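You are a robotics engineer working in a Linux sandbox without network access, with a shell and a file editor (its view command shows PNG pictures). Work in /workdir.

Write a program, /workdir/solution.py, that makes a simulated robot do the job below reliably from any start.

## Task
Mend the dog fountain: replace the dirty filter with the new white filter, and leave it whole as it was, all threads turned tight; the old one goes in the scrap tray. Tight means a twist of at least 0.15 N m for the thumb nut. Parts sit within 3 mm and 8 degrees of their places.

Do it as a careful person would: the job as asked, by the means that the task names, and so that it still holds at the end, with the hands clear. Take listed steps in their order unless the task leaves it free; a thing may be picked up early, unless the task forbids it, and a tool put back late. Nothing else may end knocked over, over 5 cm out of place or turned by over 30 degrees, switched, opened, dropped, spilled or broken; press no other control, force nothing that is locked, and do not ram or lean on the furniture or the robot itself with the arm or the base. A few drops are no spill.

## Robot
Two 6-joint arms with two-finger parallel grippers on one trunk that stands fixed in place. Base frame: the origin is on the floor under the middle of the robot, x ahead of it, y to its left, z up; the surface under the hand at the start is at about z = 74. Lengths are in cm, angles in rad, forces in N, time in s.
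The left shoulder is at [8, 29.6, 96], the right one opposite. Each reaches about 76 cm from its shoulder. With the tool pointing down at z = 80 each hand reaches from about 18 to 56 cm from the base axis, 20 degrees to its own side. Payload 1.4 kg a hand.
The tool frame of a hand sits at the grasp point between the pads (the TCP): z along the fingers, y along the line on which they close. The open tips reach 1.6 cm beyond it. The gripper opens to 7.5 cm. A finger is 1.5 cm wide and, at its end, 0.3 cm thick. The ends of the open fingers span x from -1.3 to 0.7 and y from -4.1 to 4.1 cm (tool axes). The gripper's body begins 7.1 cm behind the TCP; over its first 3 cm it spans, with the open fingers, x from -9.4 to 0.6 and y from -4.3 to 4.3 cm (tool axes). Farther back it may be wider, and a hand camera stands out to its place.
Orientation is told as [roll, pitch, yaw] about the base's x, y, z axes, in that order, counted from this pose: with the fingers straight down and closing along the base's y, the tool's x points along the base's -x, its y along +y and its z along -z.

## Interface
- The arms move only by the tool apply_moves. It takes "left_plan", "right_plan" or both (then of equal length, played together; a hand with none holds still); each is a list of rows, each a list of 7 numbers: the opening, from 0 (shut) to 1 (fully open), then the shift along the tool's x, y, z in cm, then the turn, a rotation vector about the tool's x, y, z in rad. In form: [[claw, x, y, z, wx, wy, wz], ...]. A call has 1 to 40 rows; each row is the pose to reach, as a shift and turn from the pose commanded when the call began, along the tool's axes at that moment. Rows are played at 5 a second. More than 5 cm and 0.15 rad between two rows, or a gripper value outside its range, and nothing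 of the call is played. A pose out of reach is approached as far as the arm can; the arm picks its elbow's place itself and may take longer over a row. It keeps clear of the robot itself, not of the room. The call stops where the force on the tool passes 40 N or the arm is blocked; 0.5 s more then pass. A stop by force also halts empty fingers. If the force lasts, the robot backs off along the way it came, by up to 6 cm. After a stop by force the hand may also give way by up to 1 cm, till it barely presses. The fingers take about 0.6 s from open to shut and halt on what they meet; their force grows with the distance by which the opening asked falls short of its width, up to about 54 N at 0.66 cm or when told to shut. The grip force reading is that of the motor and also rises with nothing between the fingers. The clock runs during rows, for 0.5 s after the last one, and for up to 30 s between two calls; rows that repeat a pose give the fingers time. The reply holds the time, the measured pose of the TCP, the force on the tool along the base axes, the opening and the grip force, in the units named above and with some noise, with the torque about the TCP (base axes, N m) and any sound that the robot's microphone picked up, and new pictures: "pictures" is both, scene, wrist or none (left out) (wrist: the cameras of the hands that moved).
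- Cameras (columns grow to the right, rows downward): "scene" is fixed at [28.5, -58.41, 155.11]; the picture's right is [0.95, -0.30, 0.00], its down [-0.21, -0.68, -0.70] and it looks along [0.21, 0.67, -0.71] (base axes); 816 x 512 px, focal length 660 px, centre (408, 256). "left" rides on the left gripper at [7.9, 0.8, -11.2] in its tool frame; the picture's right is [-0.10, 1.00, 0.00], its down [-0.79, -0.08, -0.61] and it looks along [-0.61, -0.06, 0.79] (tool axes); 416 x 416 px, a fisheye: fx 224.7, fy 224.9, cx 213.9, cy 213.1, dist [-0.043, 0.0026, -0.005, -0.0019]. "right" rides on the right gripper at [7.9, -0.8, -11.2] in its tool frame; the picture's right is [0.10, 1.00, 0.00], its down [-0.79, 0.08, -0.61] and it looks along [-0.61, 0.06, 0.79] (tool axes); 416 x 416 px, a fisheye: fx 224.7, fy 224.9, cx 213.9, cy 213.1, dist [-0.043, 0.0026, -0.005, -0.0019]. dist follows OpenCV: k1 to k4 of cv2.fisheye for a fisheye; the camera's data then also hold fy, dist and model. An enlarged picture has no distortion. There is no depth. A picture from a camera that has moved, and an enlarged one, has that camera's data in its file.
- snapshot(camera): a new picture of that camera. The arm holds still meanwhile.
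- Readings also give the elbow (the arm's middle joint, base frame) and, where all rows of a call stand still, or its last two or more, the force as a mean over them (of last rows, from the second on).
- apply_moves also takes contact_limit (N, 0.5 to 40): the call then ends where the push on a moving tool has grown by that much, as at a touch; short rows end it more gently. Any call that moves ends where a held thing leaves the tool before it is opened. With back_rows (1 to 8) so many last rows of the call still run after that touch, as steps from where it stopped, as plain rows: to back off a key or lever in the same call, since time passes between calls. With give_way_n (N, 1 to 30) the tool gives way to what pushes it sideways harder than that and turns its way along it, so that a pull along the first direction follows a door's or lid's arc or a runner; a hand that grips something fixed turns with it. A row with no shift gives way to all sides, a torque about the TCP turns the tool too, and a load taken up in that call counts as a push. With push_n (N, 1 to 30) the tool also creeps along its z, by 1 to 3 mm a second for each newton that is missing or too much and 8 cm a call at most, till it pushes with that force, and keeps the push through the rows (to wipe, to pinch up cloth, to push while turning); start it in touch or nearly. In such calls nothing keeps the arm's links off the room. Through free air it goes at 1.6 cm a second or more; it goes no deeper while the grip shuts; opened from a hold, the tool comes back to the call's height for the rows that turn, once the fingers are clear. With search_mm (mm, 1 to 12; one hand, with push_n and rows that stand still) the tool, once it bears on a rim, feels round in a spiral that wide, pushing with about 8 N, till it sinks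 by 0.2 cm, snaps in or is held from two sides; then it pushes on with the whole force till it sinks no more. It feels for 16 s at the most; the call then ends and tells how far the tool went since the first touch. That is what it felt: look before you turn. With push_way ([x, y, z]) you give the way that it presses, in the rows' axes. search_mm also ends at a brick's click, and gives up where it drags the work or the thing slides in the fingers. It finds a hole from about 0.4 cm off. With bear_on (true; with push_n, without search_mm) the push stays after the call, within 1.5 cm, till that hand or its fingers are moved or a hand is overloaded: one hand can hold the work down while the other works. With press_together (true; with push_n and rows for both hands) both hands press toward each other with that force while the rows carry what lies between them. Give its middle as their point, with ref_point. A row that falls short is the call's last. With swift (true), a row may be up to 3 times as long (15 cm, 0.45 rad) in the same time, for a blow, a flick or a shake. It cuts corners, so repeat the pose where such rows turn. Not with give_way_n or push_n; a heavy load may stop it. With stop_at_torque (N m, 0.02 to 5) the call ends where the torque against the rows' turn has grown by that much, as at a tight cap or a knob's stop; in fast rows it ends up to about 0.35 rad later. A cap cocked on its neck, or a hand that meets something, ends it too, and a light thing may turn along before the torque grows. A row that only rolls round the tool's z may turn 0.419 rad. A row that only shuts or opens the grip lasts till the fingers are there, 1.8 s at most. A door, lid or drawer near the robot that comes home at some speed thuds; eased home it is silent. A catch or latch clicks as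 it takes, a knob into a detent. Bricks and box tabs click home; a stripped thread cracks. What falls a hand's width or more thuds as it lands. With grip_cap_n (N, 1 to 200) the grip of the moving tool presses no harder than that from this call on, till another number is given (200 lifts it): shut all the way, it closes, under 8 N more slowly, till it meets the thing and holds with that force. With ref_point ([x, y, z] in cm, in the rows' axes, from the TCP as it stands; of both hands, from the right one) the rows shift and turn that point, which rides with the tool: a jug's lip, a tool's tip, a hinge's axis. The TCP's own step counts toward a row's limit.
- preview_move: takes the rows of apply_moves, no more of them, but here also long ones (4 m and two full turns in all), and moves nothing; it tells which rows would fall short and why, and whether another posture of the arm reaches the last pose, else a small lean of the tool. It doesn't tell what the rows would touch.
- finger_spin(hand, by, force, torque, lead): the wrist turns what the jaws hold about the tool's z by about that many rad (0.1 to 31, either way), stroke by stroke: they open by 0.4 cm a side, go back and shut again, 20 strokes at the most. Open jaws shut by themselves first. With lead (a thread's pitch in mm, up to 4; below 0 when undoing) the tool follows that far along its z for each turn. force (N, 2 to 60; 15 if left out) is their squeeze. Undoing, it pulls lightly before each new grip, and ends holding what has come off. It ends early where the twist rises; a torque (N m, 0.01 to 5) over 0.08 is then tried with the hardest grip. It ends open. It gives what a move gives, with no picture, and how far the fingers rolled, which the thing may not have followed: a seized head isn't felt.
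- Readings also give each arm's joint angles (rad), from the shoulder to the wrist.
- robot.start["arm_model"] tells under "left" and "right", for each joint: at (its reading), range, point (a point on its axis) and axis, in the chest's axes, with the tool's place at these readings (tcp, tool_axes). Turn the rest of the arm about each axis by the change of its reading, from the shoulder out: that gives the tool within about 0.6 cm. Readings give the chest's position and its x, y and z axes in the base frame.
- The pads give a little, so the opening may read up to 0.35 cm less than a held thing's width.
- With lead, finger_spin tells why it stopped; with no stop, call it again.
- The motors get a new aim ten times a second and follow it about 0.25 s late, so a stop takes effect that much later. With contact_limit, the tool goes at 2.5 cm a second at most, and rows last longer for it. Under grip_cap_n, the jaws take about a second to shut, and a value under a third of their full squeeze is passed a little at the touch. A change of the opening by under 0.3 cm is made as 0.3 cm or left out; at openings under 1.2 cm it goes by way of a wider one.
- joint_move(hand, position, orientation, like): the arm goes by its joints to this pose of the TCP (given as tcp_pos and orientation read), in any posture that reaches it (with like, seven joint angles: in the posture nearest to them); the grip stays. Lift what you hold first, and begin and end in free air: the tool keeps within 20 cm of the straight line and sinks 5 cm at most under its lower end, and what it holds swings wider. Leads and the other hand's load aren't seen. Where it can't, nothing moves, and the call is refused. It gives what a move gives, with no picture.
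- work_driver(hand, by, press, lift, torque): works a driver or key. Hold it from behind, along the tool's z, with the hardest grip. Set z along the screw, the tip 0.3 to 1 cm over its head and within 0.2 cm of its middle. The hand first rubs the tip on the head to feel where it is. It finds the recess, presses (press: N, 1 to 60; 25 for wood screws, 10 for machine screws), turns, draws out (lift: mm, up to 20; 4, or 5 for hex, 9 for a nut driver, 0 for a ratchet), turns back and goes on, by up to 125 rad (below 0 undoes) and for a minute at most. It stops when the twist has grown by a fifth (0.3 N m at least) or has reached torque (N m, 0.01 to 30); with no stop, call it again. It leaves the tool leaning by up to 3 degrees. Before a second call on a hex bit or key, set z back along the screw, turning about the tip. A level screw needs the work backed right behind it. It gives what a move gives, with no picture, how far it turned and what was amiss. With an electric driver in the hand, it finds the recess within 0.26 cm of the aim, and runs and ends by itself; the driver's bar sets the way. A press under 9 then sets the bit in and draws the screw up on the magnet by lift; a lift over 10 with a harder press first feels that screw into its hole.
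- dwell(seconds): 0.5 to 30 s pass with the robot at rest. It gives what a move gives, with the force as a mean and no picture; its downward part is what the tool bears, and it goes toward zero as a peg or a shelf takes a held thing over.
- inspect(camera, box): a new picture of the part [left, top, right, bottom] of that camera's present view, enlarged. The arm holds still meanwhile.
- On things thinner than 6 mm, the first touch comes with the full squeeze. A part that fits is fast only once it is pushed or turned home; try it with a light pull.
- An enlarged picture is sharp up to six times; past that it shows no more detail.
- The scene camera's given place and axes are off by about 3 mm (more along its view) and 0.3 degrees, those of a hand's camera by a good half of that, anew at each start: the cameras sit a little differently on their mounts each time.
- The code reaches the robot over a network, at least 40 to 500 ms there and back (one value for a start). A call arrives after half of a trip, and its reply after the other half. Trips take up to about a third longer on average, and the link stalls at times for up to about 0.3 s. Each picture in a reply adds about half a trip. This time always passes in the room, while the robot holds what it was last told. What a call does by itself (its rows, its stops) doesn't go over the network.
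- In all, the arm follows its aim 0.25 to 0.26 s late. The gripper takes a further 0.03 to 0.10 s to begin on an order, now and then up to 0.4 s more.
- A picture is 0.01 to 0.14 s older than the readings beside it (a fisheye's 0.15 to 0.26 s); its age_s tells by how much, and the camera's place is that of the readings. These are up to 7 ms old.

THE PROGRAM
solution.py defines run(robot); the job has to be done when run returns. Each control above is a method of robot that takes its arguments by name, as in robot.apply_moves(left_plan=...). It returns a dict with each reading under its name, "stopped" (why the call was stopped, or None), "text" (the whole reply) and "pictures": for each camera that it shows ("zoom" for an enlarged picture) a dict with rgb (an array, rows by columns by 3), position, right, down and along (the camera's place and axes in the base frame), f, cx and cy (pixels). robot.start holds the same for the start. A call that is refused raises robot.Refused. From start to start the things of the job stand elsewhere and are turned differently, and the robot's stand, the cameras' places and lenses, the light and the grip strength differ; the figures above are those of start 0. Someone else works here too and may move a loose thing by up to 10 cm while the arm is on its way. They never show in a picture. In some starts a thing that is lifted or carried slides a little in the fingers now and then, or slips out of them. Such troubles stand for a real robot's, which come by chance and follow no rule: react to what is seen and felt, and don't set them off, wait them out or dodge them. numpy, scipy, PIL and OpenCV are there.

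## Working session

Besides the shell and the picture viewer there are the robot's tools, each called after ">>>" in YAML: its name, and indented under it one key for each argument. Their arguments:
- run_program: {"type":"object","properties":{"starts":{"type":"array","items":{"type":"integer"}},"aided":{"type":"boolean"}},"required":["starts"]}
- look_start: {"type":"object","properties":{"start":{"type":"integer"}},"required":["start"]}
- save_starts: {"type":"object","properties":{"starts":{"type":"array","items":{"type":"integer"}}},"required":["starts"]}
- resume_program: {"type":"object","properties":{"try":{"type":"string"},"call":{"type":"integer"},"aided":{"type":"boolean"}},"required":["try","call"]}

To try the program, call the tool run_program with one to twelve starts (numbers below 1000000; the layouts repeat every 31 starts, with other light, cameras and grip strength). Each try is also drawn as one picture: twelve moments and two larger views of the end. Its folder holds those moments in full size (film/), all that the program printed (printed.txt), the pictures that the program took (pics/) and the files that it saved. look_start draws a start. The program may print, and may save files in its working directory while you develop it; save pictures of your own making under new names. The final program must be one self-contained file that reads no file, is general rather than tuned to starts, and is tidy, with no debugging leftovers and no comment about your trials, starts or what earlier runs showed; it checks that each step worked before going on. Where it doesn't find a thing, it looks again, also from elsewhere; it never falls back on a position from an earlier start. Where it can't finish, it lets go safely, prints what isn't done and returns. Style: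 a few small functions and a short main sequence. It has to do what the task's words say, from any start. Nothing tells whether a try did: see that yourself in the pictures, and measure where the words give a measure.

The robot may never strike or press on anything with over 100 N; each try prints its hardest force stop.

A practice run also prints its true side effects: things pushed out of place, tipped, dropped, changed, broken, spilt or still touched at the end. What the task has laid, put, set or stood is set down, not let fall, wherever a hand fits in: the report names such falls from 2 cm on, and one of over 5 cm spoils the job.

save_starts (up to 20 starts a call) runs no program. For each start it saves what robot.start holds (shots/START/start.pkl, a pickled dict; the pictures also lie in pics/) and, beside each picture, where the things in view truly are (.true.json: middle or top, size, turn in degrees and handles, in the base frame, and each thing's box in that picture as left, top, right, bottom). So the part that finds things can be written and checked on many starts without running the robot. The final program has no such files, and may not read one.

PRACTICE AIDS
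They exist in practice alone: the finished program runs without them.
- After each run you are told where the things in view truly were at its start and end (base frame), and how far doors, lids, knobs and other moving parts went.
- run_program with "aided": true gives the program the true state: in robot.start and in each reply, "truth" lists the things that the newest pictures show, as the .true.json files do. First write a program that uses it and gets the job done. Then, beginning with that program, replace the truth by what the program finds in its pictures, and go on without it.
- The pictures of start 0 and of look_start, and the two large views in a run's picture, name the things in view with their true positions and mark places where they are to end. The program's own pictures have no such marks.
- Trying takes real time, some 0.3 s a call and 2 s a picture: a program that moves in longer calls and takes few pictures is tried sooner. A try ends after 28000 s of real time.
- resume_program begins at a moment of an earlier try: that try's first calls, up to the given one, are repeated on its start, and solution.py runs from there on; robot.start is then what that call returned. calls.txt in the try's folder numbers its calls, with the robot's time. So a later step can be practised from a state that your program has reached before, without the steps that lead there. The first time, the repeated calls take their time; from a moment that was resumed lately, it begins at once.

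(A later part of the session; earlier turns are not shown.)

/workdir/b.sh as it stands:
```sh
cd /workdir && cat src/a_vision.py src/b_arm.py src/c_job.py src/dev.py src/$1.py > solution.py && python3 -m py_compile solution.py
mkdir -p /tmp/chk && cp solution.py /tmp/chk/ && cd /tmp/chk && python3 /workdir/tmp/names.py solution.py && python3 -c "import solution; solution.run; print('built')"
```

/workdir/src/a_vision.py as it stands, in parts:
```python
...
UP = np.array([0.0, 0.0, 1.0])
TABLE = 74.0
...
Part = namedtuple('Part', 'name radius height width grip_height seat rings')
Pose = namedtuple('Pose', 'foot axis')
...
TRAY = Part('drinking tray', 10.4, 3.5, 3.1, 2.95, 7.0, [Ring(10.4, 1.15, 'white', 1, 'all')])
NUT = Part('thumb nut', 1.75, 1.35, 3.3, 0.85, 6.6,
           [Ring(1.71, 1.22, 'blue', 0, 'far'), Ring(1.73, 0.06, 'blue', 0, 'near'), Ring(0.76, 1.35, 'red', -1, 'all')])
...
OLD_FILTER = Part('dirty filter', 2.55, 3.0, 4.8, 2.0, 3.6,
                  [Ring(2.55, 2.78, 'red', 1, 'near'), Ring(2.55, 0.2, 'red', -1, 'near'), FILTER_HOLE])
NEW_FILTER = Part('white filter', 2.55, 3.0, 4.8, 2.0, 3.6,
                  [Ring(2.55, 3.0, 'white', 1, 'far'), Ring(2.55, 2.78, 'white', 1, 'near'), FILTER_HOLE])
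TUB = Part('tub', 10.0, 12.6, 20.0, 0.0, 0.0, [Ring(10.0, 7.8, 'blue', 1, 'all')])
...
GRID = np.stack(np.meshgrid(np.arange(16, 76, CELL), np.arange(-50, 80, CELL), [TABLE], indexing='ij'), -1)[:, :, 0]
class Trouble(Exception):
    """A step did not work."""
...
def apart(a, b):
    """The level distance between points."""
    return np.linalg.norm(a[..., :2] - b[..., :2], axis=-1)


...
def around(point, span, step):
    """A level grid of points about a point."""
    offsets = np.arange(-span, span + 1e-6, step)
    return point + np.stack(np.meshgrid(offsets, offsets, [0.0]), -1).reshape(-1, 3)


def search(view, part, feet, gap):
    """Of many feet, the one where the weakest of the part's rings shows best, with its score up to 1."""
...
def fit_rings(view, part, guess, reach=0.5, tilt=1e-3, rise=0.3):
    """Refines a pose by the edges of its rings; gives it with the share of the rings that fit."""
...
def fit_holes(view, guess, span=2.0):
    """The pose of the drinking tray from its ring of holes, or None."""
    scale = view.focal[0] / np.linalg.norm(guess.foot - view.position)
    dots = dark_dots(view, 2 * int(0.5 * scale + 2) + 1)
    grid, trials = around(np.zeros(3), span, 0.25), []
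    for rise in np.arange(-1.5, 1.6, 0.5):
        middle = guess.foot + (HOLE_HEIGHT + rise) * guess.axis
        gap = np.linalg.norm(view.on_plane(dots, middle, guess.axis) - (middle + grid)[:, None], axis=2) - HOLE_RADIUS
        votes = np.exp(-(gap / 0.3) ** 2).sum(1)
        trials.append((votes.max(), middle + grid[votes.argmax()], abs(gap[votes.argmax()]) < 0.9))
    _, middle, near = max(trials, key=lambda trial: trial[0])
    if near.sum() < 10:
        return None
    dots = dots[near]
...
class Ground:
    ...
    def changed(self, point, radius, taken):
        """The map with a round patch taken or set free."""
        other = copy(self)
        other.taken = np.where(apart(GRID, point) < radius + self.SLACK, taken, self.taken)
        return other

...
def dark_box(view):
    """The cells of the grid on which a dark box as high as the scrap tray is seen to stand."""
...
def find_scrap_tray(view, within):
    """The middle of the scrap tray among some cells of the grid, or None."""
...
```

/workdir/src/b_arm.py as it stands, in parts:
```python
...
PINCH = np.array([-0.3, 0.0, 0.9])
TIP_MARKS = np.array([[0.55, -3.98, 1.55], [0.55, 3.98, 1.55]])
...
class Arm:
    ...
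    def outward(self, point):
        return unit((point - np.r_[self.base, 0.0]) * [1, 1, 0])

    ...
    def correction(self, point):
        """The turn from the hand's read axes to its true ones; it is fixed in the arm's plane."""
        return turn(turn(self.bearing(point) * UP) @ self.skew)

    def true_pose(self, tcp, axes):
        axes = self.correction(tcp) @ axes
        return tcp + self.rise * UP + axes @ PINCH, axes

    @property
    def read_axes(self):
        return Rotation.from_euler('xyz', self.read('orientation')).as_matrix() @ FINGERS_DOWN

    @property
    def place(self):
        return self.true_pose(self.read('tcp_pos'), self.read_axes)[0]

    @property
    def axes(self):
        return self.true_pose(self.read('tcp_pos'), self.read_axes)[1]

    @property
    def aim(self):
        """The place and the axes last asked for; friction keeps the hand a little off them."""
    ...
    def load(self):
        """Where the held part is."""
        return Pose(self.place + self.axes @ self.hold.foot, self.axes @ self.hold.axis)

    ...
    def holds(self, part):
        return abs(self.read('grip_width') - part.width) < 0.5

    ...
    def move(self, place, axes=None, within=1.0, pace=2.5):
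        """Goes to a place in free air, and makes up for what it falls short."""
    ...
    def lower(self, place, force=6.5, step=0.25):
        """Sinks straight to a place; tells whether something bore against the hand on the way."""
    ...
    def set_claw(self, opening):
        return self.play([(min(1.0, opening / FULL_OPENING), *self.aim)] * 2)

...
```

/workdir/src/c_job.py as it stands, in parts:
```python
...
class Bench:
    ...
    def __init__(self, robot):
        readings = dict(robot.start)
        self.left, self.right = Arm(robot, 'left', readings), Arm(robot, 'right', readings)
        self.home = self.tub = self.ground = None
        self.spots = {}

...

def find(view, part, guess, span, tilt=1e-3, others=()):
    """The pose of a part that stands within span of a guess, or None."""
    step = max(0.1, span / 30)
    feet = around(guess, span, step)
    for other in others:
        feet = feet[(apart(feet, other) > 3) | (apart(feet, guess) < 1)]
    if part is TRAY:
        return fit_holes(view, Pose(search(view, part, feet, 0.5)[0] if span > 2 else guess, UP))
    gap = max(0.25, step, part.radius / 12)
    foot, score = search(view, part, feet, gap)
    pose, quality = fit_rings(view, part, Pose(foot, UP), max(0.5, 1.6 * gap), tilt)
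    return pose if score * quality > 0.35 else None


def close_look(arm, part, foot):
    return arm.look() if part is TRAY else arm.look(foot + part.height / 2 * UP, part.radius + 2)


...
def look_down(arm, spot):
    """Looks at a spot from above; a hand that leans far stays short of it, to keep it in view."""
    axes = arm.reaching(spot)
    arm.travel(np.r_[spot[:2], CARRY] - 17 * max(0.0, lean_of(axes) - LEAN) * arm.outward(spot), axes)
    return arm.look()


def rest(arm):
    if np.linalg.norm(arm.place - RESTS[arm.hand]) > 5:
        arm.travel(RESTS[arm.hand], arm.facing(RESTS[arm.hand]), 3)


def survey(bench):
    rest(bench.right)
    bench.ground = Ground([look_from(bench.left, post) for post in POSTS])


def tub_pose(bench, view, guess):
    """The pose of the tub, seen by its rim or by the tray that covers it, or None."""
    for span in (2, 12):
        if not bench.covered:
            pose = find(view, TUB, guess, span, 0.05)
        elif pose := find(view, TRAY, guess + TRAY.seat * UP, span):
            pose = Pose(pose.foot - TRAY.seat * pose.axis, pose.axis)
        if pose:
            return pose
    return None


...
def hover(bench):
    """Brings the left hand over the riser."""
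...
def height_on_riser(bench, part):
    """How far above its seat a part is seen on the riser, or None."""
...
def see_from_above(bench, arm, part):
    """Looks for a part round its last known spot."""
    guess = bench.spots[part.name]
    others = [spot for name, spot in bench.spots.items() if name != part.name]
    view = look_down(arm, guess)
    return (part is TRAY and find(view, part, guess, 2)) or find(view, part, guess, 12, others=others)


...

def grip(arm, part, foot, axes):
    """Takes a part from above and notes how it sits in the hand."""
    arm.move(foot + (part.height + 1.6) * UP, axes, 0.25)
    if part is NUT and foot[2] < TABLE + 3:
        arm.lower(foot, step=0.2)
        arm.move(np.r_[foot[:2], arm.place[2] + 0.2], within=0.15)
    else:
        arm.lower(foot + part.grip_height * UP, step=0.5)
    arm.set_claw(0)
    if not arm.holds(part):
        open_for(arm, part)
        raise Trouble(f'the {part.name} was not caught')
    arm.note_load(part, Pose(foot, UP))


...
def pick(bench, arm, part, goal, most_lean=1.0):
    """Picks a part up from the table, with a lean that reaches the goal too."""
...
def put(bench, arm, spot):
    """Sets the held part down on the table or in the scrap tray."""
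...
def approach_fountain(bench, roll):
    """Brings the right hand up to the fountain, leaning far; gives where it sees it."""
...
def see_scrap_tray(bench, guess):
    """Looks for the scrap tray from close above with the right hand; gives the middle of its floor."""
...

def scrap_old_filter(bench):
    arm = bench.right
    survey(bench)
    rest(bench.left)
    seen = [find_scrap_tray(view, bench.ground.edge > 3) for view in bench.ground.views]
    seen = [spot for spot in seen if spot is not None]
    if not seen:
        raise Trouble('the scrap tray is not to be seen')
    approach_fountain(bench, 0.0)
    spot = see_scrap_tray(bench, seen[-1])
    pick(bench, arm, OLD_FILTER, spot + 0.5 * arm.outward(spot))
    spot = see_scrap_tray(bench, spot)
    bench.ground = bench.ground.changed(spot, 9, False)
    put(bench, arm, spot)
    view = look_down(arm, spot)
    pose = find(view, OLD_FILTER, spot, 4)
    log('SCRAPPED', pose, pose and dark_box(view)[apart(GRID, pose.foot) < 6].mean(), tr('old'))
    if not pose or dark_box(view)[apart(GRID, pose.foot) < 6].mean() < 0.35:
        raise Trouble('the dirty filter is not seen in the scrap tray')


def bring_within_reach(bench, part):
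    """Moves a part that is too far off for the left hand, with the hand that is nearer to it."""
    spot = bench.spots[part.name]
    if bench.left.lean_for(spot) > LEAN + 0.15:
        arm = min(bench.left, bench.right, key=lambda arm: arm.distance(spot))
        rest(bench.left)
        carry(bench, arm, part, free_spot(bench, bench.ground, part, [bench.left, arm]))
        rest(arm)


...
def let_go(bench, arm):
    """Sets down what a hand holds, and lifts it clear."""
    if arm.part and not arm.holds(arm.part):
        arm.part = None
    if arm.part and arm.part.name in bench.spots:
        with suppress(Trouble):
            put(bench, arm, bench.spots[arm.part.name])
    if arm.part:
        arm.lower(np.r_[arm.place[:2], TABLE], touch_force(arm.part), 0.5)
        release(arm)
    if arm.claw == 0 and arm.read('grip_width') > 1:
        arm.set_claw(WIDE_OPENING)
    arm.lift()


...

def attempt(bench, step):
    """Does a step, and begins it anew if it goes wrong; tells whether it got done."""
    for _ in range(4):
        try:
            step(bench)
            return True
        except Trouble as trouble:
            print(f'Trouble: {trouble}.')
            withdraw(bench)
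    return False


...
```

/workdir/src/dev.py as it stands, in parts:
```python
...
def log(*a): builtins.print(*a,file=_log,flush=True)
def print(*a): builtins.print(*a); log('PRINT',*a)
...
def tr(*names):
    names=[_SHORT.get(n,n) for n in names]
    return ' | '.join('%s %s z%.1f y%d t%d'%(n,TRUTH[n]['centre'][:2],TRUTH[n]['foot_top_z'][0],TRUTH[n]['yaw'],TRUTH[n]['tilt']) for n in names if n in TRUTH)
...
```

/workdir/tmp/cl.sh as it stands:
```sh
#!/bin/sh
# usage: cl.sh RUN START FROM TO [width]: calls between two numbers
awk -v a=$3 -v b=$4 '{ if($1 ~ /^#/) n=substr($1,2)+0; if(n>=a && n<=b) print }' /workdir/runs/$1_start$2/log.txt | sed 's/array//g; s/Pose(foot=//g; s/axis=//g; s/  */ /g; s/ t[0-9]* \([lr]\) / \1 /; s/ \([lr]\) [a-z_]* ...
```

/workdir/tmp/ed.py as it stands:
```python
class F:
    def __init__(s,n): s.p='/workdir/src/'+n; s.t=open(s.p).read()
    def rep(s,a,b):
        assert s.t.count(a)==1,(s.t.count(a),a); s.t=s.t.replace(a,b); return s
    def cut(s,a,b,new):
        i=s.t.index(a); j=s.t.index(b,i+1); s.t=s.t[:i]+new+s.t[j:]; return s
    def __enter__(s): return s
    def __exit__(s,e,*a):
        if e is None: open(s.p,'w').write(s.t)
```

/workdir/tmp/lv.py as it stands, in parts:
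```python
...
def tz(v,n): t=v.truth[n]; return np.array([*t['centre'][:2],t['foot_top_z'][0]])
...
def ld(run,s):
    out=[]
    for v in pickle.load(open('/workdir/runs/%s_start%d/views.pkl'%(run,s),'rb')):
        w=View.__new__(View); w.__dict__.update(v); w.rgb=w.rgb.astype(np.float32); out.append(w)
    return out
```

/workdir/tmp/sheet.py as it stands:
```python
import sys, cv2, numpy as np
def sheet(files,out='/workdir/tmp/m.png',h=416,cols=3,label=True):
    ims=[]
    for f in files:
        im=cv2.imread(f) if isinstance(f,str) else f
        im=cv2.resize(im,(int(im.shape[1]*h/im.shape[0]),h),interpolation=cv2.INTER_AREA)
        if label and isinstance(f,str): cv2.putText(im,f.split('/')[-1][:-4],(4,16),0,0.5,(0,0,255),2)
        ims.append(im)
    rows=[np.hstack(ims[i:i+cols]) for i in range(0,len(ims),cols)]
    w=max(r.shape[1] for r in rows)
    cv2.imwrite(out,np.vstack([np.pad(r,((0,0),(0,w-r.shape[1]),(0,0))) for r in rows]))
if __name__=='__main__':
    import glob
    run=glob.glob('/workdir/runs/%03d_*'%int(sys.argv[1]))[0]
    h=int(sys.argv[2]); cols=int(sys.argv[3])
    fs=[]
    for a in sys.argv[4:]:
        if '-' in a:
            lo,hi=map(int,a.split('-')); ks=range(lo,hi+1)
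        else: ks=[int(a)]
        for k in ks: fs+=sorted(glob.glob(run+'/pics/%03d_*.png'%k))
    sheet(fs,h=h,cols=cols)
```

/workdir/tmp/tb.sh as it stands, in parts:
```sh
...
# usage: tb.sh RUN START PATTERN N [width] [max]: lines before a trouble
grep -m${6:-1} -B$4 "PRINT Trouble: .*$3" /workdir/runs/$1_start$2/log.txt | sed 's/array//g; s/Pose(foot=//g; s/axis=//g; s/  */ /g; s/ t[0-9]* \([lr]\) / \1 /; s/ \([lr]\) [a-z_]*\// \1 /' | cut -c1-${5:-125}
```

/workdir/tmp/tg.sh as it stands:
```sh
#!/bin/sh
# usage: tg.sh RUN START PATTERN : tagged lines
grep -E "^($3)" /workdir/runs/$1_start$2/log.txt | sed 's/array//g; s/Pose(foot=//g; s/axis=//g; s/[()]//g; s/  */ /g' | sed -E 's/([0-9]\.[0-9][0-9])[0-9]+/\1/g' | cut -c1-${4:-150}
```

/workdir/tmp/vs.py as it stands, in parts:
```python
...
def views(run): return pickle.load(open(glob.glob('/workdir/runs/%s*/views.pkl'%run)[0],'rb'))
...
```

```bash
cd /workdir && tmp/tg.sh 031 27 'PICK|PUT|HEIGHT|PRINT|LOAD' 230; cat shots/0/*scene*.true.json 2>/dev/null | head -c 2500; ls shots/0 shots/0/pics
```

```text
HEIGHT spout -0.09 spout [45.2, 22.4] z84.5 y-119 t0
PUT spout [32.5 36.5 74. ] 0.0
LOAD spout [32.46, 36.69, 89.26], [-0.01, -0. , 1. ] [32.35, 36.54, 89.26], [-0.01, -0.01, 1. ] spout [33.1, 37.2] z89.2 y-94 t0
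PUT drinking tray [55. 45.5 74. ] 0.0
LOAD drinking tray [54.7 , 45.68, 88.85], [ 0., -0., 1.] [54.65, 45.45, 88.75], [0., 0., 1.] tray [55.1, 46.4] z88.8 y-92 t1
HEIGHT thumb nut 1.20 nut [45.1, 22.4] z81.8 y161 t0
PUT thumb nut [30.5 -3. 74. ] 0.0
LOAD thumb nut [30.71, -2.73, 91.06], [0. , 0.01, 1. ] [30.81, -3.04, 90.99], [-0.02, 0.02, 1. ] nut [29.7, -4.1] z90.6 y113 t1
HEIGHT dirty filter 0.29 old [45.1, 22.4] z77.6 y-119 t0
PUT dirty filter [29.5 12.5 74. ] 0.0
LOAD dirty filter [29.55, 12.68, 89.83], [-0., 0., 1.] [29.27, 12.64, 89.97], [0., 0., 1.] old [29.0, 11.4] z89.5 y-145 t0
PICK dirty filter [29.1 13.25 72.8 ] [29.35 13.03 73.57] [ 0. 34.07] old [29.5, 11.3] z74.0 y-145 t0
PUT dirty filter [ 62.28 -16.04 74.4 ] 0.0
LOAD dirty filter [ 62.26, -15.91, 89.63], [-0.01, 0. , 1. ] [ 62.24, -15.86, 89.72], [-0.06, -0.02, 1. ] old [61.8, -16.3] z90.6 y164 t1
PICK white filter [47.44 2.16 74.28] [47.35 2.16 74.21] [ 0. 25.] new [47.0, 1.6] z74.0 y163 t0
LOAD white filter [44.25, 23.07, 89.51], [ 0. , -0.01, 1. ] [44.35, 22.89, 89.49], [-0.01, -0.01, 1. ] new [44.5, 22.7] z89.4 y-174 t0
HEIGHT white filter 0.09 new [45.1, 22.5] z77.6 y-174 t0
PICK thumb nut [31.06 -3.45 73.5 ] [30.6 -2.82 74.54] [-15. 25.] nut [29.7, -3.9] z74.0 y113 t0
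PRINT Trouble: the thumb nut was not caught.
PRINT Trouble: the thumb nut is out of reach.
PICK thumb nut [ 39.03 -24.65 72.4 ] [ 38.8 -24.77 72.96] [ 0. 25.] nut [38.7, -25.2] z74.0 y-154 t0
PUT thumb nut [33. 14. 74.] 0.0
LOAD thumb nut [33.18, 14.06, 90.62], [-0. , -0.01, 1. ] [33.24, 14.12, 90.65], [-0. , -0.04, 1. ] nut [33.6, 13.0] z90.9 y-105 t1
PICK thumb nut [34.35 12.96 73.11] [33.6 13.58 74.24] [ 0. 25.] nut [33.4, 12.7] z74.0 y-105 t0
LOAD thumb nut [44.99, 22.7 , 91.26], [-0.01, -0. , 1. ] [45.06, 22.49, 91.12], [-0.03, 0. , 1. ] nut [45.2, 22.3] z91.0 y-84 t1
HEIGHT thumb nut -0.20 nut [45.2, 22.1] z80.6 y-102 t0
PICK drinking tray [55.28 45.85 73.76] [55.23 45.82 73.77] [ 0. 26.5] tray [55.9, 46.9] z74.0 y-91 t0
PRINT Trouble: the drinking tray slipped from the hand.
PICK drinking tray [55.66 45.29 73.78] [55.69 45.02 73.76] [ 0. 26.95] tray [56.3, 46.3] z74.0 y-88 t0
LOAD drinking tray [44.48, 22.42, 88.44], [ 0.03, -0. , 1. ] [44.49, 22.29, 88.42], [ 0.02, -0.01, 1. ] tray [44.8, 22.1] z88.0 y-118 t2
HEIGHT drinking tray 0.0 tray [45.3, 22.1] z81.0 y-118 t0
PICK spout [32.32 36.62 74.53] [32.53 36.62 73.99] [ 0. 25.] spout [33.4, 37.2] z74.0 y-94 t0
LOAD spout [45.15, 22.49, 89.08], [-0.01, 0. , 1. ] [45.47, 22.22, 88.9 ], [ 0.02, -0.01, 1. ] spout [45.5, 22.2] z89.0 y-119 t0
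PRINT Trouble: the spout slipped from the hand.
PRINT Trouble: the spout is not to be seen.
PRINT Trouble: the spout is not to be seen.
PRINT Trouble: the spout is not to be seen.
PRINT Not done: fit the spout; put the fountain back.
shots/0:
pics
start.pkl

shots/0/pics:
000_left.json
000_left.png
000_left.true.json
000_right.json
000_right.png
000_right.true.json
000_scene.json
000_scene.png
000_scene.true.json
```

```bash
cd /workdir && for s in 27 5 4 6 29; do grep -A22 "^PICK thumb nut" runs/031_start$s/log.txt | sed 's/array//g; s/  */ /g; s/ t[0-9]* \([lr]\) / \1 /; s/ \([lr]\) [a-z_]*\// \1 /' | awk '/^PICK/{print; n=0; next} /grip\/lower/{last=$0; next} /grip\/move|grip\/set_claw/{ if(last){print last; last=""}; print}' | cut -c1-130; done
```

```text
PICK thumb nut [31.06 -3.45 73.5 ] [30.6 -2.82 74.54] [-15. 25.] nut [29.7, -3.9] z74.0 y113 t0
 #633 l grip/move [30.47 -2.28 77.53] [ 0. -24.1 -67.5] F [ 2.1 -4.4 -1.9] Tz 0.06 w 4.86 
 #634 l grip/move [30.69 -2.66 77.73] [ 0.1 -24.6 -67.5] F [-1.3 2.9 0.6] Tz 0.05 w 4.86 
 #635 l grip/move [30.6 -2.72 77.68] [ 0.1 -24.5 -67.6] F [-1.6 2.1 1.5] Tz 0.06 w 4.86 
 #651 l grip/lower [30.53 -2.8 74.75] [ 0.1 -24.5 -67.7] F [-1.6 1.8 9. ] Tz 0.06 w 4.86 
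 #652 l grip/move [30.74 -2.57 75.09] [ 0.3 -25. -67.5] F [ 2. -4.6 -2. ] Tz 0.0 w 4.86 
 #653 l grip/move [30.68 -2.72 75.1 ] [ 0.2 -25. -67.7] F [-0.2 0.2 -0.4] Tz 0.03 w 4.86 
 #654 l grip/move [30.59 -2.76 75.11] [ 0.2 -25. -67.8] F [ 0.9 -0.5 0.6] Tz 0.02 w 4.86 
PICK thumb nut [ 39.03 -24.65 72.4 ] [ 38.8 -24.77 72.96] [ 0. 25.] nut [38.7, -25.2] z74.0 y-154 t0
 #717 r grip/move [ 38.66 -24.87 75.99] [ -0.2 -24.5 8.7] F [-0.9 0.6 3. ] Tz -0.08 w 4.92 
 #728 r grip/lower [ 38.73 -24.72 73.83] [ -0.2 -24.5 9. ] F [-6.2 -1.7 12.2] Tz 0.06 w 4.9 
 #729 r grip/move [ 38.78 -24.85 73.95] [ -0.1 -24.7 8.8] F [ 2.9 0.7 -2. ] Tz -0.04 w 4.92 
 #730 r grip/set_claw [ 38.79 -24.84 73.97] [ -0.3 -24.7 8.9] F [1.1 0.5 0.5] Tz -0.05 w 3.18 
PICK thumb nut [34.35 12.96 73.11] [33.6 13.58 74.24] [ 0. 25.] nut [33.4, 12.7] z74.0 y-105 t0
 #760 l grip/move [33.32 13.97 77.4 ] [ -0.2 -24.3 -30.6] F [ 1.4 -2.5 -0.7] Tz 0.0 w 4.88 
 #761 l grip/move [33.48 13.79 77.31] [ -0.2 -24.5 -30.8] F [-2.6 2.1 1.6] Tz 0.0 w 4.88 
 #762 l grip/move [33.47 13.7 77.21] [ -0.2 -24.4 -30.8] F [-1.4 1.6 1.2] Tz -0.01 w 4.88 
 #777 l grip/lower [33.59 13.6 74.54] [ -0.1 -24.5 -30.9] F [-3.7 3.6 19.5] Tz -0.06 w 4.88 
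 #778 l grip/move [33.69 13.7 74.9 ] [ -0.3 -25.3 -30.5] F [ 2.1 -2.6 -2.4] Tz 0.03 w 4.88 
 #779 l grip/move [33.61 13.68 74.86] [ -0.3 -25.2 -30.6] F [ 1.8 -1.2 -1.9] Tz -0.01 w 4.88 
 #780 l grip/move [33.6 13.72 74.84] [ -0.3 -25.1 -30.6] F [-1.1 -0.2 1.5] Tz 0.03 w 4.88 
 #781 l grip/move [33.51 13.62 74.82] [ -0.3 -25.1 -30.8] F [-0.8 1.2 2.3] Tz -0.03 w 4.88 
PICK thumb nut [31.74 58.4 73.5 ] [31.36 57.85 74.42] [ 0. 25.] nut [31.7, 56.8] z74.0 y134 t0
 #817 l grip/move [31.05 57.71 77.49] [ 0.2 -24.5 47.1] F [-0.3 0.1 1.8] Tz -0.02 w 4.86 
 #818 l grip/move [31.13 57.64 77.3 ] [ 0.3 -24.4 47.1] F [-3.2 -1.4 2.2] Tz -0.04 w 4.86 
 #819 l grip/move [31.42 57.9 77.48] [ 0.3 -24.8 47.1] F [-3.5 -1.1 1.3] Tz -0.02 w 4.86 
 #830 l grip/lower [31.36 57.79 75.28] [ 0.3 -24.5 47.1] F [-4.6 -4.1 7.3] Tz -0.02 w 4.86 
 #831 l grip/move [31.14 57.87 75.43] [ 0.3 -24.5 47.4] F [ 2.8 2.1 -2.2] Tz -0.01 w 4.86 
 #832 l grip/move [31.24 57.79 75.44] [ 0.3 -24.6 47.2] F [ 0. -0.1 -1.5] Tz -0.03 w 4.86 
 #833 l grip/set_claw [31.24 57.76 75.43] [ 0.3 -24.5 47.3] F [1.8 2.9 0.4] Tz -0.06 w 3.44 
PICK thumb nut [ 32.83 -16.03 73.39] [ 32.59 -15.19 74.67] [ 0. 27.51] nut [32.0, -15.6] z74.0 y110 t0
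 #653 l grip/move [ 32.66 -14.83 77.47] [ 0.1 -26.6 -59.2] F [ 3.4 -6.4 -1.5] Tz 0.1 w 4.86 
 #654 l grip/move [ 32.67 -15.08 77.59] [ 0.1 -26.8 -59.3] F [ 0.6 -2.1 -0.3] Tz 0.02 w 4.86 
 #668 l grip/lower [ 32.6 -15.29 75.52] [ 0.1 -27.1 -59.4] F [ 0.7 -0.6 7.9] Tz -0.06 w 4.86 
 #669 l grip/move [ 32.8 -15.23 75.67] [ 0. -27.5 -59.2] F [ 3.5 -6.6 -2.1] Tz 0.06 w 4.86 
 #670 l grip/move [ 32.73 -15.2 75.71] [ 0. -27.5 -59.2] F [ 3.5 -6.1 -1.5] Tz 0.04 w 4.86 
 #671 l grip/set_claw [ 32.7 -15.15 75.7 ] [ -0.2 -27.5 -59.2] F [ 1.6 -1.1 0.1] Tz 0.06 w 3.35 
PICK thumb nut [34.43 -7.27 73.17] [34. -6.46 74.52] [ 0. 25.] nut [33.8, -8.1] z74.0 y167 t0
 #634 l grip/move [33.49 -6.25 77.47] [ 0.1 -24.2 -52.5] F [ 2.7 -4.6 -2.1] Tz 0.06 w 4.87 
 #635 l grip/move [33.84 -6.37 77.67] [ 0.2 -24.6 -52.5] F [-1.2 1.6 -1.1] Tz 0.11 w 4.87 
 #636 l grip/move [34.1 -6.68 77.85] [ 0.2 -25.1 -52.5] F [-3.8 3. 2.5] Tz 0.04 w 4.87 
 #637 l grip/move [33.99 -6.44 77.71] [ 0.2 -24.8 -52.5] F [0.4 0.9 1.9] Tz 0.01 w 4.87 
 #653 l grip/lower [34.01 -6.49 74.84] [ 0.1 -24.8 -52.5] F [-1.2 2.8 8.8] Tz -0.01 w 4.87 
 #654 l grip/move [33.92 -6.67 75.31] [ 0.1 -25.5 -52.7] F [ 3.5 -4. -3. ] Tz 0.04 w 4.87 
 #655 l grip/move [33.91 -6.52 75.28] [ 0. -25.3 -52.6] F [ 3.1 -3.7 -1.4] Tz 0.03 w 4.87 
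PICK thumb nut [34.55 53.18 73.45] [34.18 52.74 74.33] [ 0. 25.] nut [34.7, 51.5] z74.0 y-78 t0
 #715 l grip/move [34.14 52.65 77.43] [ -0.3 -24.9 38.9] F [-0.6 0.5 2.9] Tz -0.03 w 4.86 
 #726 l grip/lower [34.12 52.65 75.29] [ -0.2 -24.9 38.9] F [-2.4 -2.1 8.9] Tz 0.02 w 4.86 
 #727 l grip/move [34.18 52.65 75.39] [ -0.2 -24.9 38.9] F [-0.1 0.9 -0.1] Tz 0.0 w 4.86 
 #728 l grip/set_claw [34.16 52.72 75.39] [ -0.1 -25.1 39.2] F [-0.7 -1. -0.5] Tz -0.01 w 3.3 
```

```bash
cd /workdir && tmp/cl.sh 031 27 635 657 170; tmp/cl.sh 031 27 762 783 170 | tail -14; grep -n "^65[3-6]\|^ *65[3-6]" runs/031_start27/calls.txt | cut -c1-300
```

```text
 #635 l grip/move [30.6 -2.72 77.68] [ 0.1 -24.5 -67.6] F [-1.6 2.1 1.5] Tz 0.06 w 4.86 
 #636 l grip/lower [30.58 -2.73 77.54] [ 0.1 -24.5 -67.6] F [-1.7 1.8 1.8] Tz 0.01 w 4.86 
 #637 l grip/lower [30.63 -2.72 77.29] [ 0.1 -24.5 -67.7] F [-2.7 3.2 2.7] Tz 0.02 w 4.86 
 #638 l grip/lower [30.61 -2.81 77.1 ] [ 0.1 -24.5 -67.7] F [-2.1 2.7 1.1] Tz 0.02 w 4.86 
 #639 l grip/lower [30.64 -2.93 76.91] [ 0.1 -24.6 -67.7] F [-1.2 1.2 1.6] Tz 0.02 w 4.86 
 #640 l grip/lower [30.66 -2.89 76.77] [ 0.1 -24.7 -67.7] F [0.5 0.5 1.2] Tz 0.03 w 4.86 
 #641 l grip/lower [30.65 -2.86 76.61] [ 0.1 -24.6 -67.7] F [-0.8 0. 1.9] Tz 0.05 w 4.86 
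 #642 l grip/lower [30.62 -2.82 76.34] [ 0.1 -24.6 -67.7] F [1.4 0.6 2.8] Tz 0.03 w 4.86 
 #643 l grip/lower [30.58 -2.84 76.19] [ 0.1 -24.7 -67.7] F [0. 0.7 2.5] Tz 0.05 w 4.86 
 #644 l grip/lower [30.59 -2.81 75.94] [ 0.1 -24.6 -67.7] F [-1.3 0.5 2.1] Tz 0.02 w 4.86 
 #645 l grip/lower [30.58 -2.83 75.75] [ 0.1 -24.6 -67.7] F [-1.1 0.8 1.2] Tz 0.03 w 4.86 
 #646 l grip/lower [30.57 -2.83 75.59] [ 0.1 -24.6 -67.7] F [-0.1 0.9 2. ] Tz 0.07 w 4.86 
 #647 l grip/lower [30.59 -2.82 75.3 ] [ 0.1 -24.5 -67.7] F [-1.2 1.6 2.4] Tz 0.03 w 4.86 
 #648 l grip/lower [30.67 -2.83 75.14] [ 0.1 -24.6 -67.7] F [-0.1 0.6 2. ] Tz 0.02 w 4.86 
 #649 l grip/lower [30.64 -2.83 75.01] [ 0.1 -24.6 -67.7] F [0.2 0.1 2.3] Tz 0.01 w 4.86 
 #650 l grip/lower [30.6 -2.77 74.81] [ 0.1 -24.5 -67.7] F [-1.7 1.2 5.1] Tz 0.07 w 4.86 
 #651 l grip/lower [30.53 -2.8 74.75] [ 0.1 -24.5 -67.7] F [-1.6 1.8 9. ] Tz 0.06 w 4.86 
 #652 l grip/move [30.74 -2.57 75.09] [ 0.3 -25. -67.5] F [ 2. -4.6 -2. ] Tz 0.0 w 4.86 
 #653 l grip/move [30.68 -2.72 75.1 ] [ 0.2 -25. -67.7] F [-0.2 0.2 -0.4] Tz 0.03 w 4.86 
 #654 l grip/move [30.59 -2.76 75.11] [ 0.2 -25. -67.8] F [ 0.9 -0.5 0.6] Tz 0.02 w 4.86 
 #655 l grip/move [30.61 -2.73 75.09] [ 0.2 -25. -67.7] F [-0.1 1.6 1.9] Tz 0.02 w 4.86 
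 #656 l grip/move [30.56 -2.72 74.99] [ 0.3 -24.9 -67.8] F [-1.7 2.8 1.5] Tz 0.03 w 4.86 
 #657 l grip/set_claw [30.52 -2.77 74.95] [ 0.1 -25. -67.9] F [-1.3 2.9 2.6] Tz 0.05 w 0.0 
 #770 l grip/lower [33.55 13.6 75.66] [ -0.2 -24.6 -30.9] F [-0.5 0. 2.2] Tz 0.0 w 4.88 
 #771 l grip/lower [33.56 13.59 75.5 ] [ -0.2 -24.5 -30.9] F [-1.3 1.1 1.7] Tz -0.03 w 4.88 
 #772 l grip/lower [33.59 13.55 75.29] [ -0.2 -24.6 -30.9] F [-0.7 0.2 2.2] Tz -0.02 w 4.88 
 #773 l grip/lower [33.61 13.53 75.16] [ -0.2 -24.6 -31. ] F [0.3 0.2 1.4] Tz -0.03 w 4.88 
 #774 l grip/lower [33.61 13.54 74.94] [ -0.2 -24.6 -30.9] F [0.6 0.6 3. ] Tz 0.0 w 4.88 
 #775 l grip/lower [33.64 13.59 74.73] [ -0.2 -24.7 -30.7] F [ 0.1 -0.6 2.9] Tz -0.01 w 4.88 
 #776 l grip/lower [33.6 13.56 74.61] [ -0.2 -24.6 -30.9] F [-0.4 0.9 5.2] Tz -0.06 w 4.88 
 #777 l grip/lower [33.59 13.6 74.54] [ -0.1 -24.5 -30.9] F [-3.7 3.6 19.5] Tz -0.06 w 4.88 
 #778 l grip/move [33.69 13.7 74.9 ] [ -0.3 -25.3 -30.5] F [ 2.1 -2.6 -2.4] Tz 0.03 w 4.88 
 #779 l grip/move [33.61 13.68 74.86] [ -0.3 -25.2 -30.6] F [ 1.8 -1.2 -1.9] Tz -0.01 w 4.88 
 #780 l grip/move [33.6 13.72 74.84] [ -0.3 -25.1 -30.6] F [-1.1 -0.2 1.5] Tz 0.03 w 4.88 
 #781 l grip/move [33.51 13.62 74.82] [ -0.3 -25.1 -30.8] F [-0.8 1.2 2.3] Tz -0.03 w 4.88 
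 #782 l grip/set_claw [33.48 13.65 74.8 ] [ -0.3 -25.1 -30.8] F [0.3 0.3 1.1] Tz -0.02 w 3.25 
 #783 l lift/move [33.56 13.66 91.53] [ -0.2 -25.1 -31.1] F [ 0. 0.3 -3.1] Tz -0.04 w 3.25 
653:653 1103.7 s apply_moves
654:654 1104.8 s apply_moves
655:655 1105.9 s apply_moves
656:656 1107.0 s apply_moves
```

```bash
cd /workdir && cat > tmp/q.py <<'E'
import sys; sys.path.insert(0,'/workdir/tmp')
from lv import *
import glob,os
def find(view, part, guess, span, tilt=1e-3):
    step = max(0.1, span / 30)
    feet = around(guess, span, step)
    gap = max(0.25, step, part.radius / 12)
    foot, score = search(view, part, feet, gap)
    pose, quality = fit_rings(view, part, Pose(foot, UP), max(0.5, 1.6 * gap), tilt)
    return pose,score,quality
r=OLD_FILTER.rings
V={'now':OLD_FILTER,'any':OLD_FILTER._replace(rings=[r[0],r[1]._replace(sign=0),r[2]]),'two':OLD_FILTER._replace(rings=[r[0],r[2]])}
for d in sorted(glob.glob('runs/03[01]_*')):
    run,s=d[5:8],int(d.split('start')[1])
    for v in ld(run,s):
        if v.where[:2]==['look_down','scrap_old_filter'] or (v.hand[0]=='right' and v.where[1]=='see_from_above'):
            g=np.r_[v.hand[1][:2],74.4]
            if 'old' in v.truth: g[:2]=tz(v,'old')[:2]+1
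            o=[]
            for k,p in V.items():
                pose,sc,q=find(v,p,g,4 if v.where[1]!='see_from_above' else 12); o.append('%s %s %.2f %.2f'%(k,(pose.foot-tz(v,'old')).round(1),sc,q))
            print(run,s,v.where[1][:5],' | '.join(o))
E
python3 tmp/q.py
```

```text
030 1 see_f now [ 0.7  0.5 -0.8] 1.00 1.00 | any [ 0.7  0.5 -0.8] 1.00 1.00 | two [ 9.5 -9.2 -0.7] 1.00 1.00
030 1 scrap now [ 1.9  0.5 -0.9] 0.88 1.00 | any [ 1.9  0.5 -0.9] 0.88 1.00 | two [ 1.5  0.4 -0.5] 1.00 1.00
030 18 see_f now [ 0.9  0.5 -1.1] 0.95 1.00 | any [ 0.9  0.5 -1.1] 0.95 1.00 | two [ 4.6  9.9 -0.6] 1.00 0.97
030 18 scrap now [ 1.   0.3 -0.9] 0.79 0.87 | any [ 1.   0.3 -0.9] 0.84 0.88 | two [ 1.   0.3 -0.8] 1.00 0.89
030 2 see_f now [ 1.   0.6 -0.9] 1.00 1.00 | any [ 1.   0.6 -0.9] 1.00 1.00 | two [  2.4 -10.8  -0.7] 1.00 0.73
030 2 scrap now [ 1.1 -0.  -1. ] 0.59 0.84 | any [ 1.1 -0.  -1.1] 0.67 0.91 | two [ 1.1 -0.1 -1. ] 1.00 1.00
030 21 see_f now [ 0.2  1.7 -1.4] 0.96 1.00 | any [ 0.2  1.7 -1.4] 0.96 1.00 | two [ 0.2  1.7 -1.4] 0.96 1.00
030 21 see_f now [-0.2  1.4 -1.4] 0.95 0.92 | any [-0.2  1.4 -1.4] 0.95 0.92 | two [-0.3  1.4 -1.3] 0.94 0.88
030 21 scrap now [ 0.9  0.3 -1.2] 0.70 0.81 | any [ 0.9  0.3 -1.3] 0.70 0.80 | two [ 1.   0.3 -1.4] 1.00 0.89
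030 21 see_f now [ 1.1 -0.6 -1.2] 0.51 0.77 | any [ 2.2 -0.9  0.6] 0.61 0.74 | two [ 0.9 -0.5 -1. ] 1.00 0.92
030 27 see_f now [ 0.4  1.5 -1.5] 0.93 0.98 | any [ 0.4  1.5 -1.5] 0.93 0.98 | two [ 7.9  9.2 -1.2] 1.00 0.92
030 27 scrap now [ 1.2  1.2 -1.8] 0.59 0.89 | any [ 1.3  1.2 -2. ] 0.72 0.94 | two [ 0.9  1.1 -1.4] 1.00 0.98
030 29 see_f now [-0.8  2.1 -1.2] 0.99 1.00 | any [-0.8  2.1 -1.2] 0.99 1.00 | two [ 5.1 -8.1 -1.3] 1.00 0.99
030 29 scrap now [ 0.3  1.3 -1.8] 0.57 0.84 | any [ 0.3  1.3 -1.9] 0.61 0.85 | two [ 0.3  1.3 -1.7] 1.00 1.00
030 5 see_f now [ 0.3  1.8 -1.6] 0.96 0.99 | any [ 0.3  1.8 -1.6] 0.96 0.99 | two [-0.8 12.6 -1.4] 1.00 1.00
030 5 see_f now [ 0.3  1.7 -1.5] 0.99 1.00 | any [ 0.3  1.7 -1.5] 0.99 1.00 | two [-1.5 11.9 -1.1] 1.00 1.00
030 5 scrap now [ 0.7  0.9 -1.9] 0.69 0.90 | any [ 0.7  0.9 -1.9] 0.75 0.91 | two [ 0.6  0.9 -1.7] 1.00 1.00
031 27 see_f now [-0.4  1.9 -1.1] 0.97 1.00 | any [-0.4  1.9 -1.1] 0.97 1.00 | two [-0.4  1.8 -1. ] 0.96 1.00
031 27 scrap now [ 0.5  1.  -1.4] 0.53 0.86 | any [ 0.6  1.1 -1.5] 0.58 0.89 | two [ 0.4  1.  -1.3] 1.00 1.00
031 27 see_f now [-0.7  2.4 -0.9] 0.78 0.77 | any [-0.7  2.4 -0.8] 0.78 0.81 | two [-1.5  2.1 -0.3] 0.86 0.92
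031 29 see_f now [-0.9  1.9 -1.3] 0.97 1.00 | any [-0.9  1.9 -1.3] 0.97 1.00 | two [ 5.2 -8.9 -1.3] 0.99 0.93
031 29 scrap now [ 0.1  1.1 -1.8] 0.59 0.87 | any [ 0.1  1.1 -1.8] 0.67 0.89 | two [-0.   1.1 -1.6] 1.00 1.00
031 3 see_f now [ 0.2  1.1 -1.7] 0.91 1.00 | any [ 0.2  1.1 -1.7] 0.91 1.00 | two [ 0.6 12.8 -1.1] 1.00 1.00
031 3 scrap now [ 0.6  0.2 -1.7] 0.51 0.62 | any [ 0.8  0.2 -2. ] 0.65 0.68 | two [ 0.4  0.1 -1.4] 1.00 0.71
031 4 see_f now [ 0.3  0.3 -0.5] 0.97 1.00 | any [ 0.3  0.3 -0.5] 0.97 1.00 | two [ 0.3  0.3 -0.5] 0.99 1.00
031 4 see_f now [ 0.3  0.5 -0.5] 0.98 1.00 | any [ 0.3  0.5 -0.5] 0.98 1.00 | two [ 0.4  0.6 -0.6] 0.98 1.00
031 4 scrap now [ 0.8 -0.1 -1.2] 0.64 0.89 | any [ 0.9 -0.1 -1.2] 0.71 0.95 | two [ 0.7 -0.2 -0.9] 1.00 0.99
031 5 see_f now [-0.   1.9 -1.6] 0.96 1.00 | any [-0.   1.9 -1.6] 0.96 1.00 | two [ 5.  10.7 -0.9] 1.00 0.92
031 5 scrap now [ 0.3  0.9 -1.6] 0.58 0.83 | any [ 0.4  0.9 -1.7] 0.63 0.92 | two [ 0.3  0.9 -1.5] 1.00 1.00
031 6 see_f now [ 0.3  0.6 -0.6] 0.99 1.00 | any [ 0.3  0.6 -0.6] 0.99 1.00 | two [ 5.2 -9.9 -0.8] 1.00 0.98
031 6 scrap now [ 0.5 -0.  -1.2] 0.55 0.91 | any [ 0.6 -0.  -1.2] 0.69 0.92 | two [ 0.5 -0.1 -1.1] 1.00 0.99
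```

```bash
cd /workdir && cp -r src bak/src_1745 && cat > tmp/e2.py <<'E'
from ed import F
with F('a_vision.py') as f:
    f.rep("NEW_FILTER = Part(","OLD_FILTER_ON_DARK = OLD_FILTER._replace(rings=OLD_FILTER.rings[::2])\nNEW_FILTER = Part(")
    f.rep("np.arange(-1.5, 1.6, 0.5)","np.arange(-2.5, 2.6, 0.5)")
with F('b_arm.py') as f:
    f.rep('''    @property
    def aim(self):''','''    @property
    def tip(self):
        """The lower corner of the fingertips of a leaning hand."""
        return self.place + self.axes @ (TIP_MARKS.mean(0) - PINCH)

    @property
    def aim(self):''')
with F('c_job.py') as f:
    f.rep("self.home = self.tub = self.ground = None","self.home = self.tub = self.ground = self.scrap = self.lost = None")
    f.rep("def find(view, part, guess, span, tilt=1e-3, others=()):","def find(view, part, guess, span, others=(), **freedom):")
    f.rep("max(0.5, 1.6 * gap), tilt)","max(0.5, 1.6 * gap), **freedom)")
    f.rep("find(view, TUB, guess, span, 0.05)","find(view, TUB, guess, span, tilt=0.05)")
    f.rep("find(view, part, guess, 12, others=others)","find(view, part, guess, 12, others)")
    f.cut("def grip(arm, part, foot, axes):","    arm.set_claw(0)",'''def feel_table(arm, part, foot):
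    """Sinks to the table round a flat part and sees it from there, where its height is known by touch."""
    arm.lower(foot - UP, step=0.2)
    foot = np.r_[foot[:2], arm.tip[2]]
    pose = find(close_look(arm, part, foot), part, foot, 1.2, rise=0.01)
    log('FELT', foot, pose, tr(part.name))
    return pose.foot if pose else foot


def grip(arm, part, foot, axes):
    """Takes a part from above and notes how it sits in the hand."""
    arm.move(foot + (part.height + 1.6) * UP, axes, 0.25)
    if part is NUT and foot[2] < TABLE + 3:
        foot = feel_table(arm, part, foot)
        arm.move(np.r_[foot[:2], arm.place[2] + 0.25], within=0.15)
    else:
        arm.lower(foot + part.grip_height * UP, step=0.5)
''')
    f.cut("def scrap_old_filter(bench):","def bring_within_reach",'''def search_scrap_tray(bench):
    """Where the last survey shows the scrap tray."""
    for view in bench.ground.views[::-1]:
        spot = find_scrap_tray(view, bench.ground.edge > 3)
        if spot is not None:
            return spot
    raise Trouble('the scrap tray is not to be seen')


def scrap_old_filter(bench):
    arm = bench.right
    survey(bench)
    rest(bench.left)
    approach_fountain(bench, 0.0)
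    if bench.scrap is None:
        bench.scrap = see_scrap_tray(bench, search_scrap_tray(bench))
    pick(bench, arm, OLD_FILTER, bench.scrap + 0.5 * arm.outward(bench.scrap))
    spot = bench.scrap = see_scrap_tray(bench, bench.scrap)
    bench.ground = bench.ground.changed(spot, 9, False)
    put(bench, arm, spot)
    view = look_down(arm, spot)
    pose = find(view, OLD_FILTER_ON_DARK, spot, 4)
    log('SCRAPPED', pose, pose and dark_box(view)[apart(GRID, pose.foot) < 6].mean(), tr('old'))
    if not pose or dark_box(view)[apart(GRID, pose.foot) < 6].mean() < 0.35:
        raise Trouble('the dirty filter is not seen in the scrap tray')


''')
    f.rep('''    if arm.part and not arm.holds(arm.part):
        arm.part = None
    if arm.part and arm.part.name in bench.spots:
        with suppress(Trouble):
            put(bench, arm, bench.spots[arm.part.name])
    if arm.part:
''','''    if arm.part and arm.holds(arm.part) and arm.part.name in bench.spots:
        with suppress(Trouble):
            put(bench, arm, bench.spots[arm.part.name])
    if arm.part and not arm.holds(arm.part):
        bench.spots[arm.part.name] = np.r_[arm.load.foot[:2], TABLE]
        bench.lost, arm.part = arm.part, None
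        log('LOST', bench.lost.name, bench.spots[bench.lost.name], bench.tub)
    if arm.part:
''')
    f.rep('''def attempt(bench, step):''','''def find_lost(bench):
    """Sees whether a part that slipped from the hand is on the riser; if not, it is to be sought where it fell."""
    part = bench.lost
    if part is TRAY:
        on_riser = find(look_down(bench.left, bench.tub), TRAY, bench.tub + TRAY.seat * UP, 2)
    else:
        hover(bench)
        on_riser = height_on_riser(bench, part) is not None
    log('ONRISER', on_riser, tr(part.name, 'tub'))
    if on_riser:
        del bench.spots[part.name]
    bench.lost = None


def attempt(bench, step):''')
    f.rep('''        try:
            step(bench)
''','''        try:
            if bench.lost:
                find_lost(bench)
            step(bench)
''')
E
PYTHONPATH=tmp:$PYTHONPATH python3 tmp/e2.py && sh b.sh none; cat src/t8.py | head -40; cat tmp/lay.py | head -30
```

```text
built

def probe(bench,tag):
    arm=bench.left; view=arm.look(); pose=find(view,TUB,bench.tub,2,0.05)
    u=arm.outward(bench.ref); R=np.array([u,np.cross(UP,u)])
    t=TRUTH['tub']; true=R@(tz('tub')-bench.true0)*10
    if pose:
        e=R@(pose.foot+7.3*pose.axis-arm.place)*10; rel=np.degrees(R@(pose.axis-arm.axes@[0,0,-1.]))
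    else: e=rel=np.full(2,np.nan)
    log('PROBE %-6s hand %5.1f %5.1f z%.2f | ecc %5.1f %5.1f reltilt %4.1f %4.1f | true %5.1f %5.1f yaw %5.1f tilt %.1f nutz %.2f nyaw %d | F %s Tz %.2f w %.2f'%(tag,*(R@(arm.place-bench.ref)*10),arm.place[2],*e,*rel,*true,t['yaw'],t['tilt'],TRUTH['nut']['foot_top_z'][0],TRUTH['nut']['yaw'],np.round(np.r_[R@arm.read('ft_force'),arm.push]).astype(int),arm.read('torque')[2],arm.read('grip_width')))
    return pose

def go(robot):
    bench = Bench(robot)
    attempt(bench, find_fountain)
    attempt(bench, bring_fountain_near)
    for part in (SPOUT, TRAY):
        attempt(bench, remove, part)
    arm, middle = bench.left, straddle_nut(bench)
    bench.ref=bench.tub; bench.true0=tz('tub')
    for k in range(10):
        mode=['fast','fast','fast','slow','slow','light','light','light','fast','fast'][k]
        log('PROBE ---',k,mode)
        arm.set_claw(WIDE)
        arm.roll(middle,0.0)
        pose=probe(bench,'open0')
        if pose and k:
            bench.tub=np.r_[(pose.foot+7.3*pose.axis)[:2],TABLE]
            arm.move(np.r_[bench.tub[:2],middle[0][2]],within=0.12); middle=(np.r_[arm.aim[0][:2],middle[0][2]],middle[1])
            probe(bench,'recen')
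        arm.roll(middle,STROKE/2); probe(bench,'open+')
        arm.play([(0,*arm.aim)]*2,grip_cap_n=6 if mode=='light' else 200); probe(bench,'shut')
        bear=0 if mode=='light' else BEAR; step=0.1 if mode=='slow' else 0.4
        arm.roll(middle,STROKE/2,bear); probe(bench,'bear')
        arm.roll(middle,0.0,bear,step); probe(bench,'mid')
        arm.roll(middle,-STROKE/2,bear,step); probe(bench,'end')
        arm.glide(middle[0]); arm.set_claw(WIDE); probe(bench,'open-')
import json,glob,numpy as np,cv2
def layout(s):
    T={}
    for f in glob.glob('/workdir/shots/%d/pics/*.true.json'%s):
        for t in json.load(open(f))['things']: T[t['name']]=t
    return T
if __name__=='__main__':
    tiles=[]
    for s in range(31):
        T=layout(s); k=2.0
        im=np.full((170,250,3),255,np.uint8)
        P=lambda p:(int((75-p[1])*k),int((95-p[0])*k))
        for b in ((6,30),(6,-30)): cv2.circle(im,P(b),int(54*k),(200,200,200),1)
        col={'fountain tub':(255,0,0),'white filter':(0,160,0),'china owl':(0,80,160),'china duck':(0,200,255)}
        for n,c in col.items():
            if n in T: cv2.circle(im,P(T[n]['centre']),int(T[n]['size'][0]/2*k),c,-1)
        for n in ('scrap tray','fountain leaflet'):
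            if n in T:
                t=T[n]; a=np.radians(t['yaw']); R=np.array([[np.cos(a),-np.sin(a)],[np.sin(a),np.cos(a)]])
                pts=[P(np.array(t['centre'][:2])+R@(np.array(q)*t['size'][:2]/2)) for q in ((1,1),(1,-1),(-1,-1),(-1,1))]
                cv2.polylines(im,[np.array(pts)],True,(0,0,0),1)
        cv2.putText(im,str(s),(2,14),0,0.5,(0,0,255),1); cv2.rectangle(im,(0,0),(249,169),(0,0,0),1)
        tiles.append(im)
        c=np.array(T['fountain tub']['centre'][:2]); w=(c-[6,-30]); d=np.linalg.norm(w); w/=d
        o=np.array(T['china owl']['centre'][:2]) if 'china owl' in T else np.array([np.nan]*2)
        print(s,c,'dL %.0f dR %.0f'%(np.linalg.norm(c-[6,30]),d),'owl',o,'along %.0f side %.0f'%((c-o)@w,np.cross(np.r_[w,0],np.r_[o-c,0])[2]),'new',T.get('white filter',{}).get('centre'),'scrap',T.get('scrap',{}).get('top'),'card',T.get('fountain leaflet',{}).get('centre'))
    tiles+=[np.full_like(tiles[0],255)]*5
    cv2.imwrite('/workdir/tmp/m.png',np.vstack([np.hstack(tiles[i:i+6]) for i in range(0,36,6)]))
```

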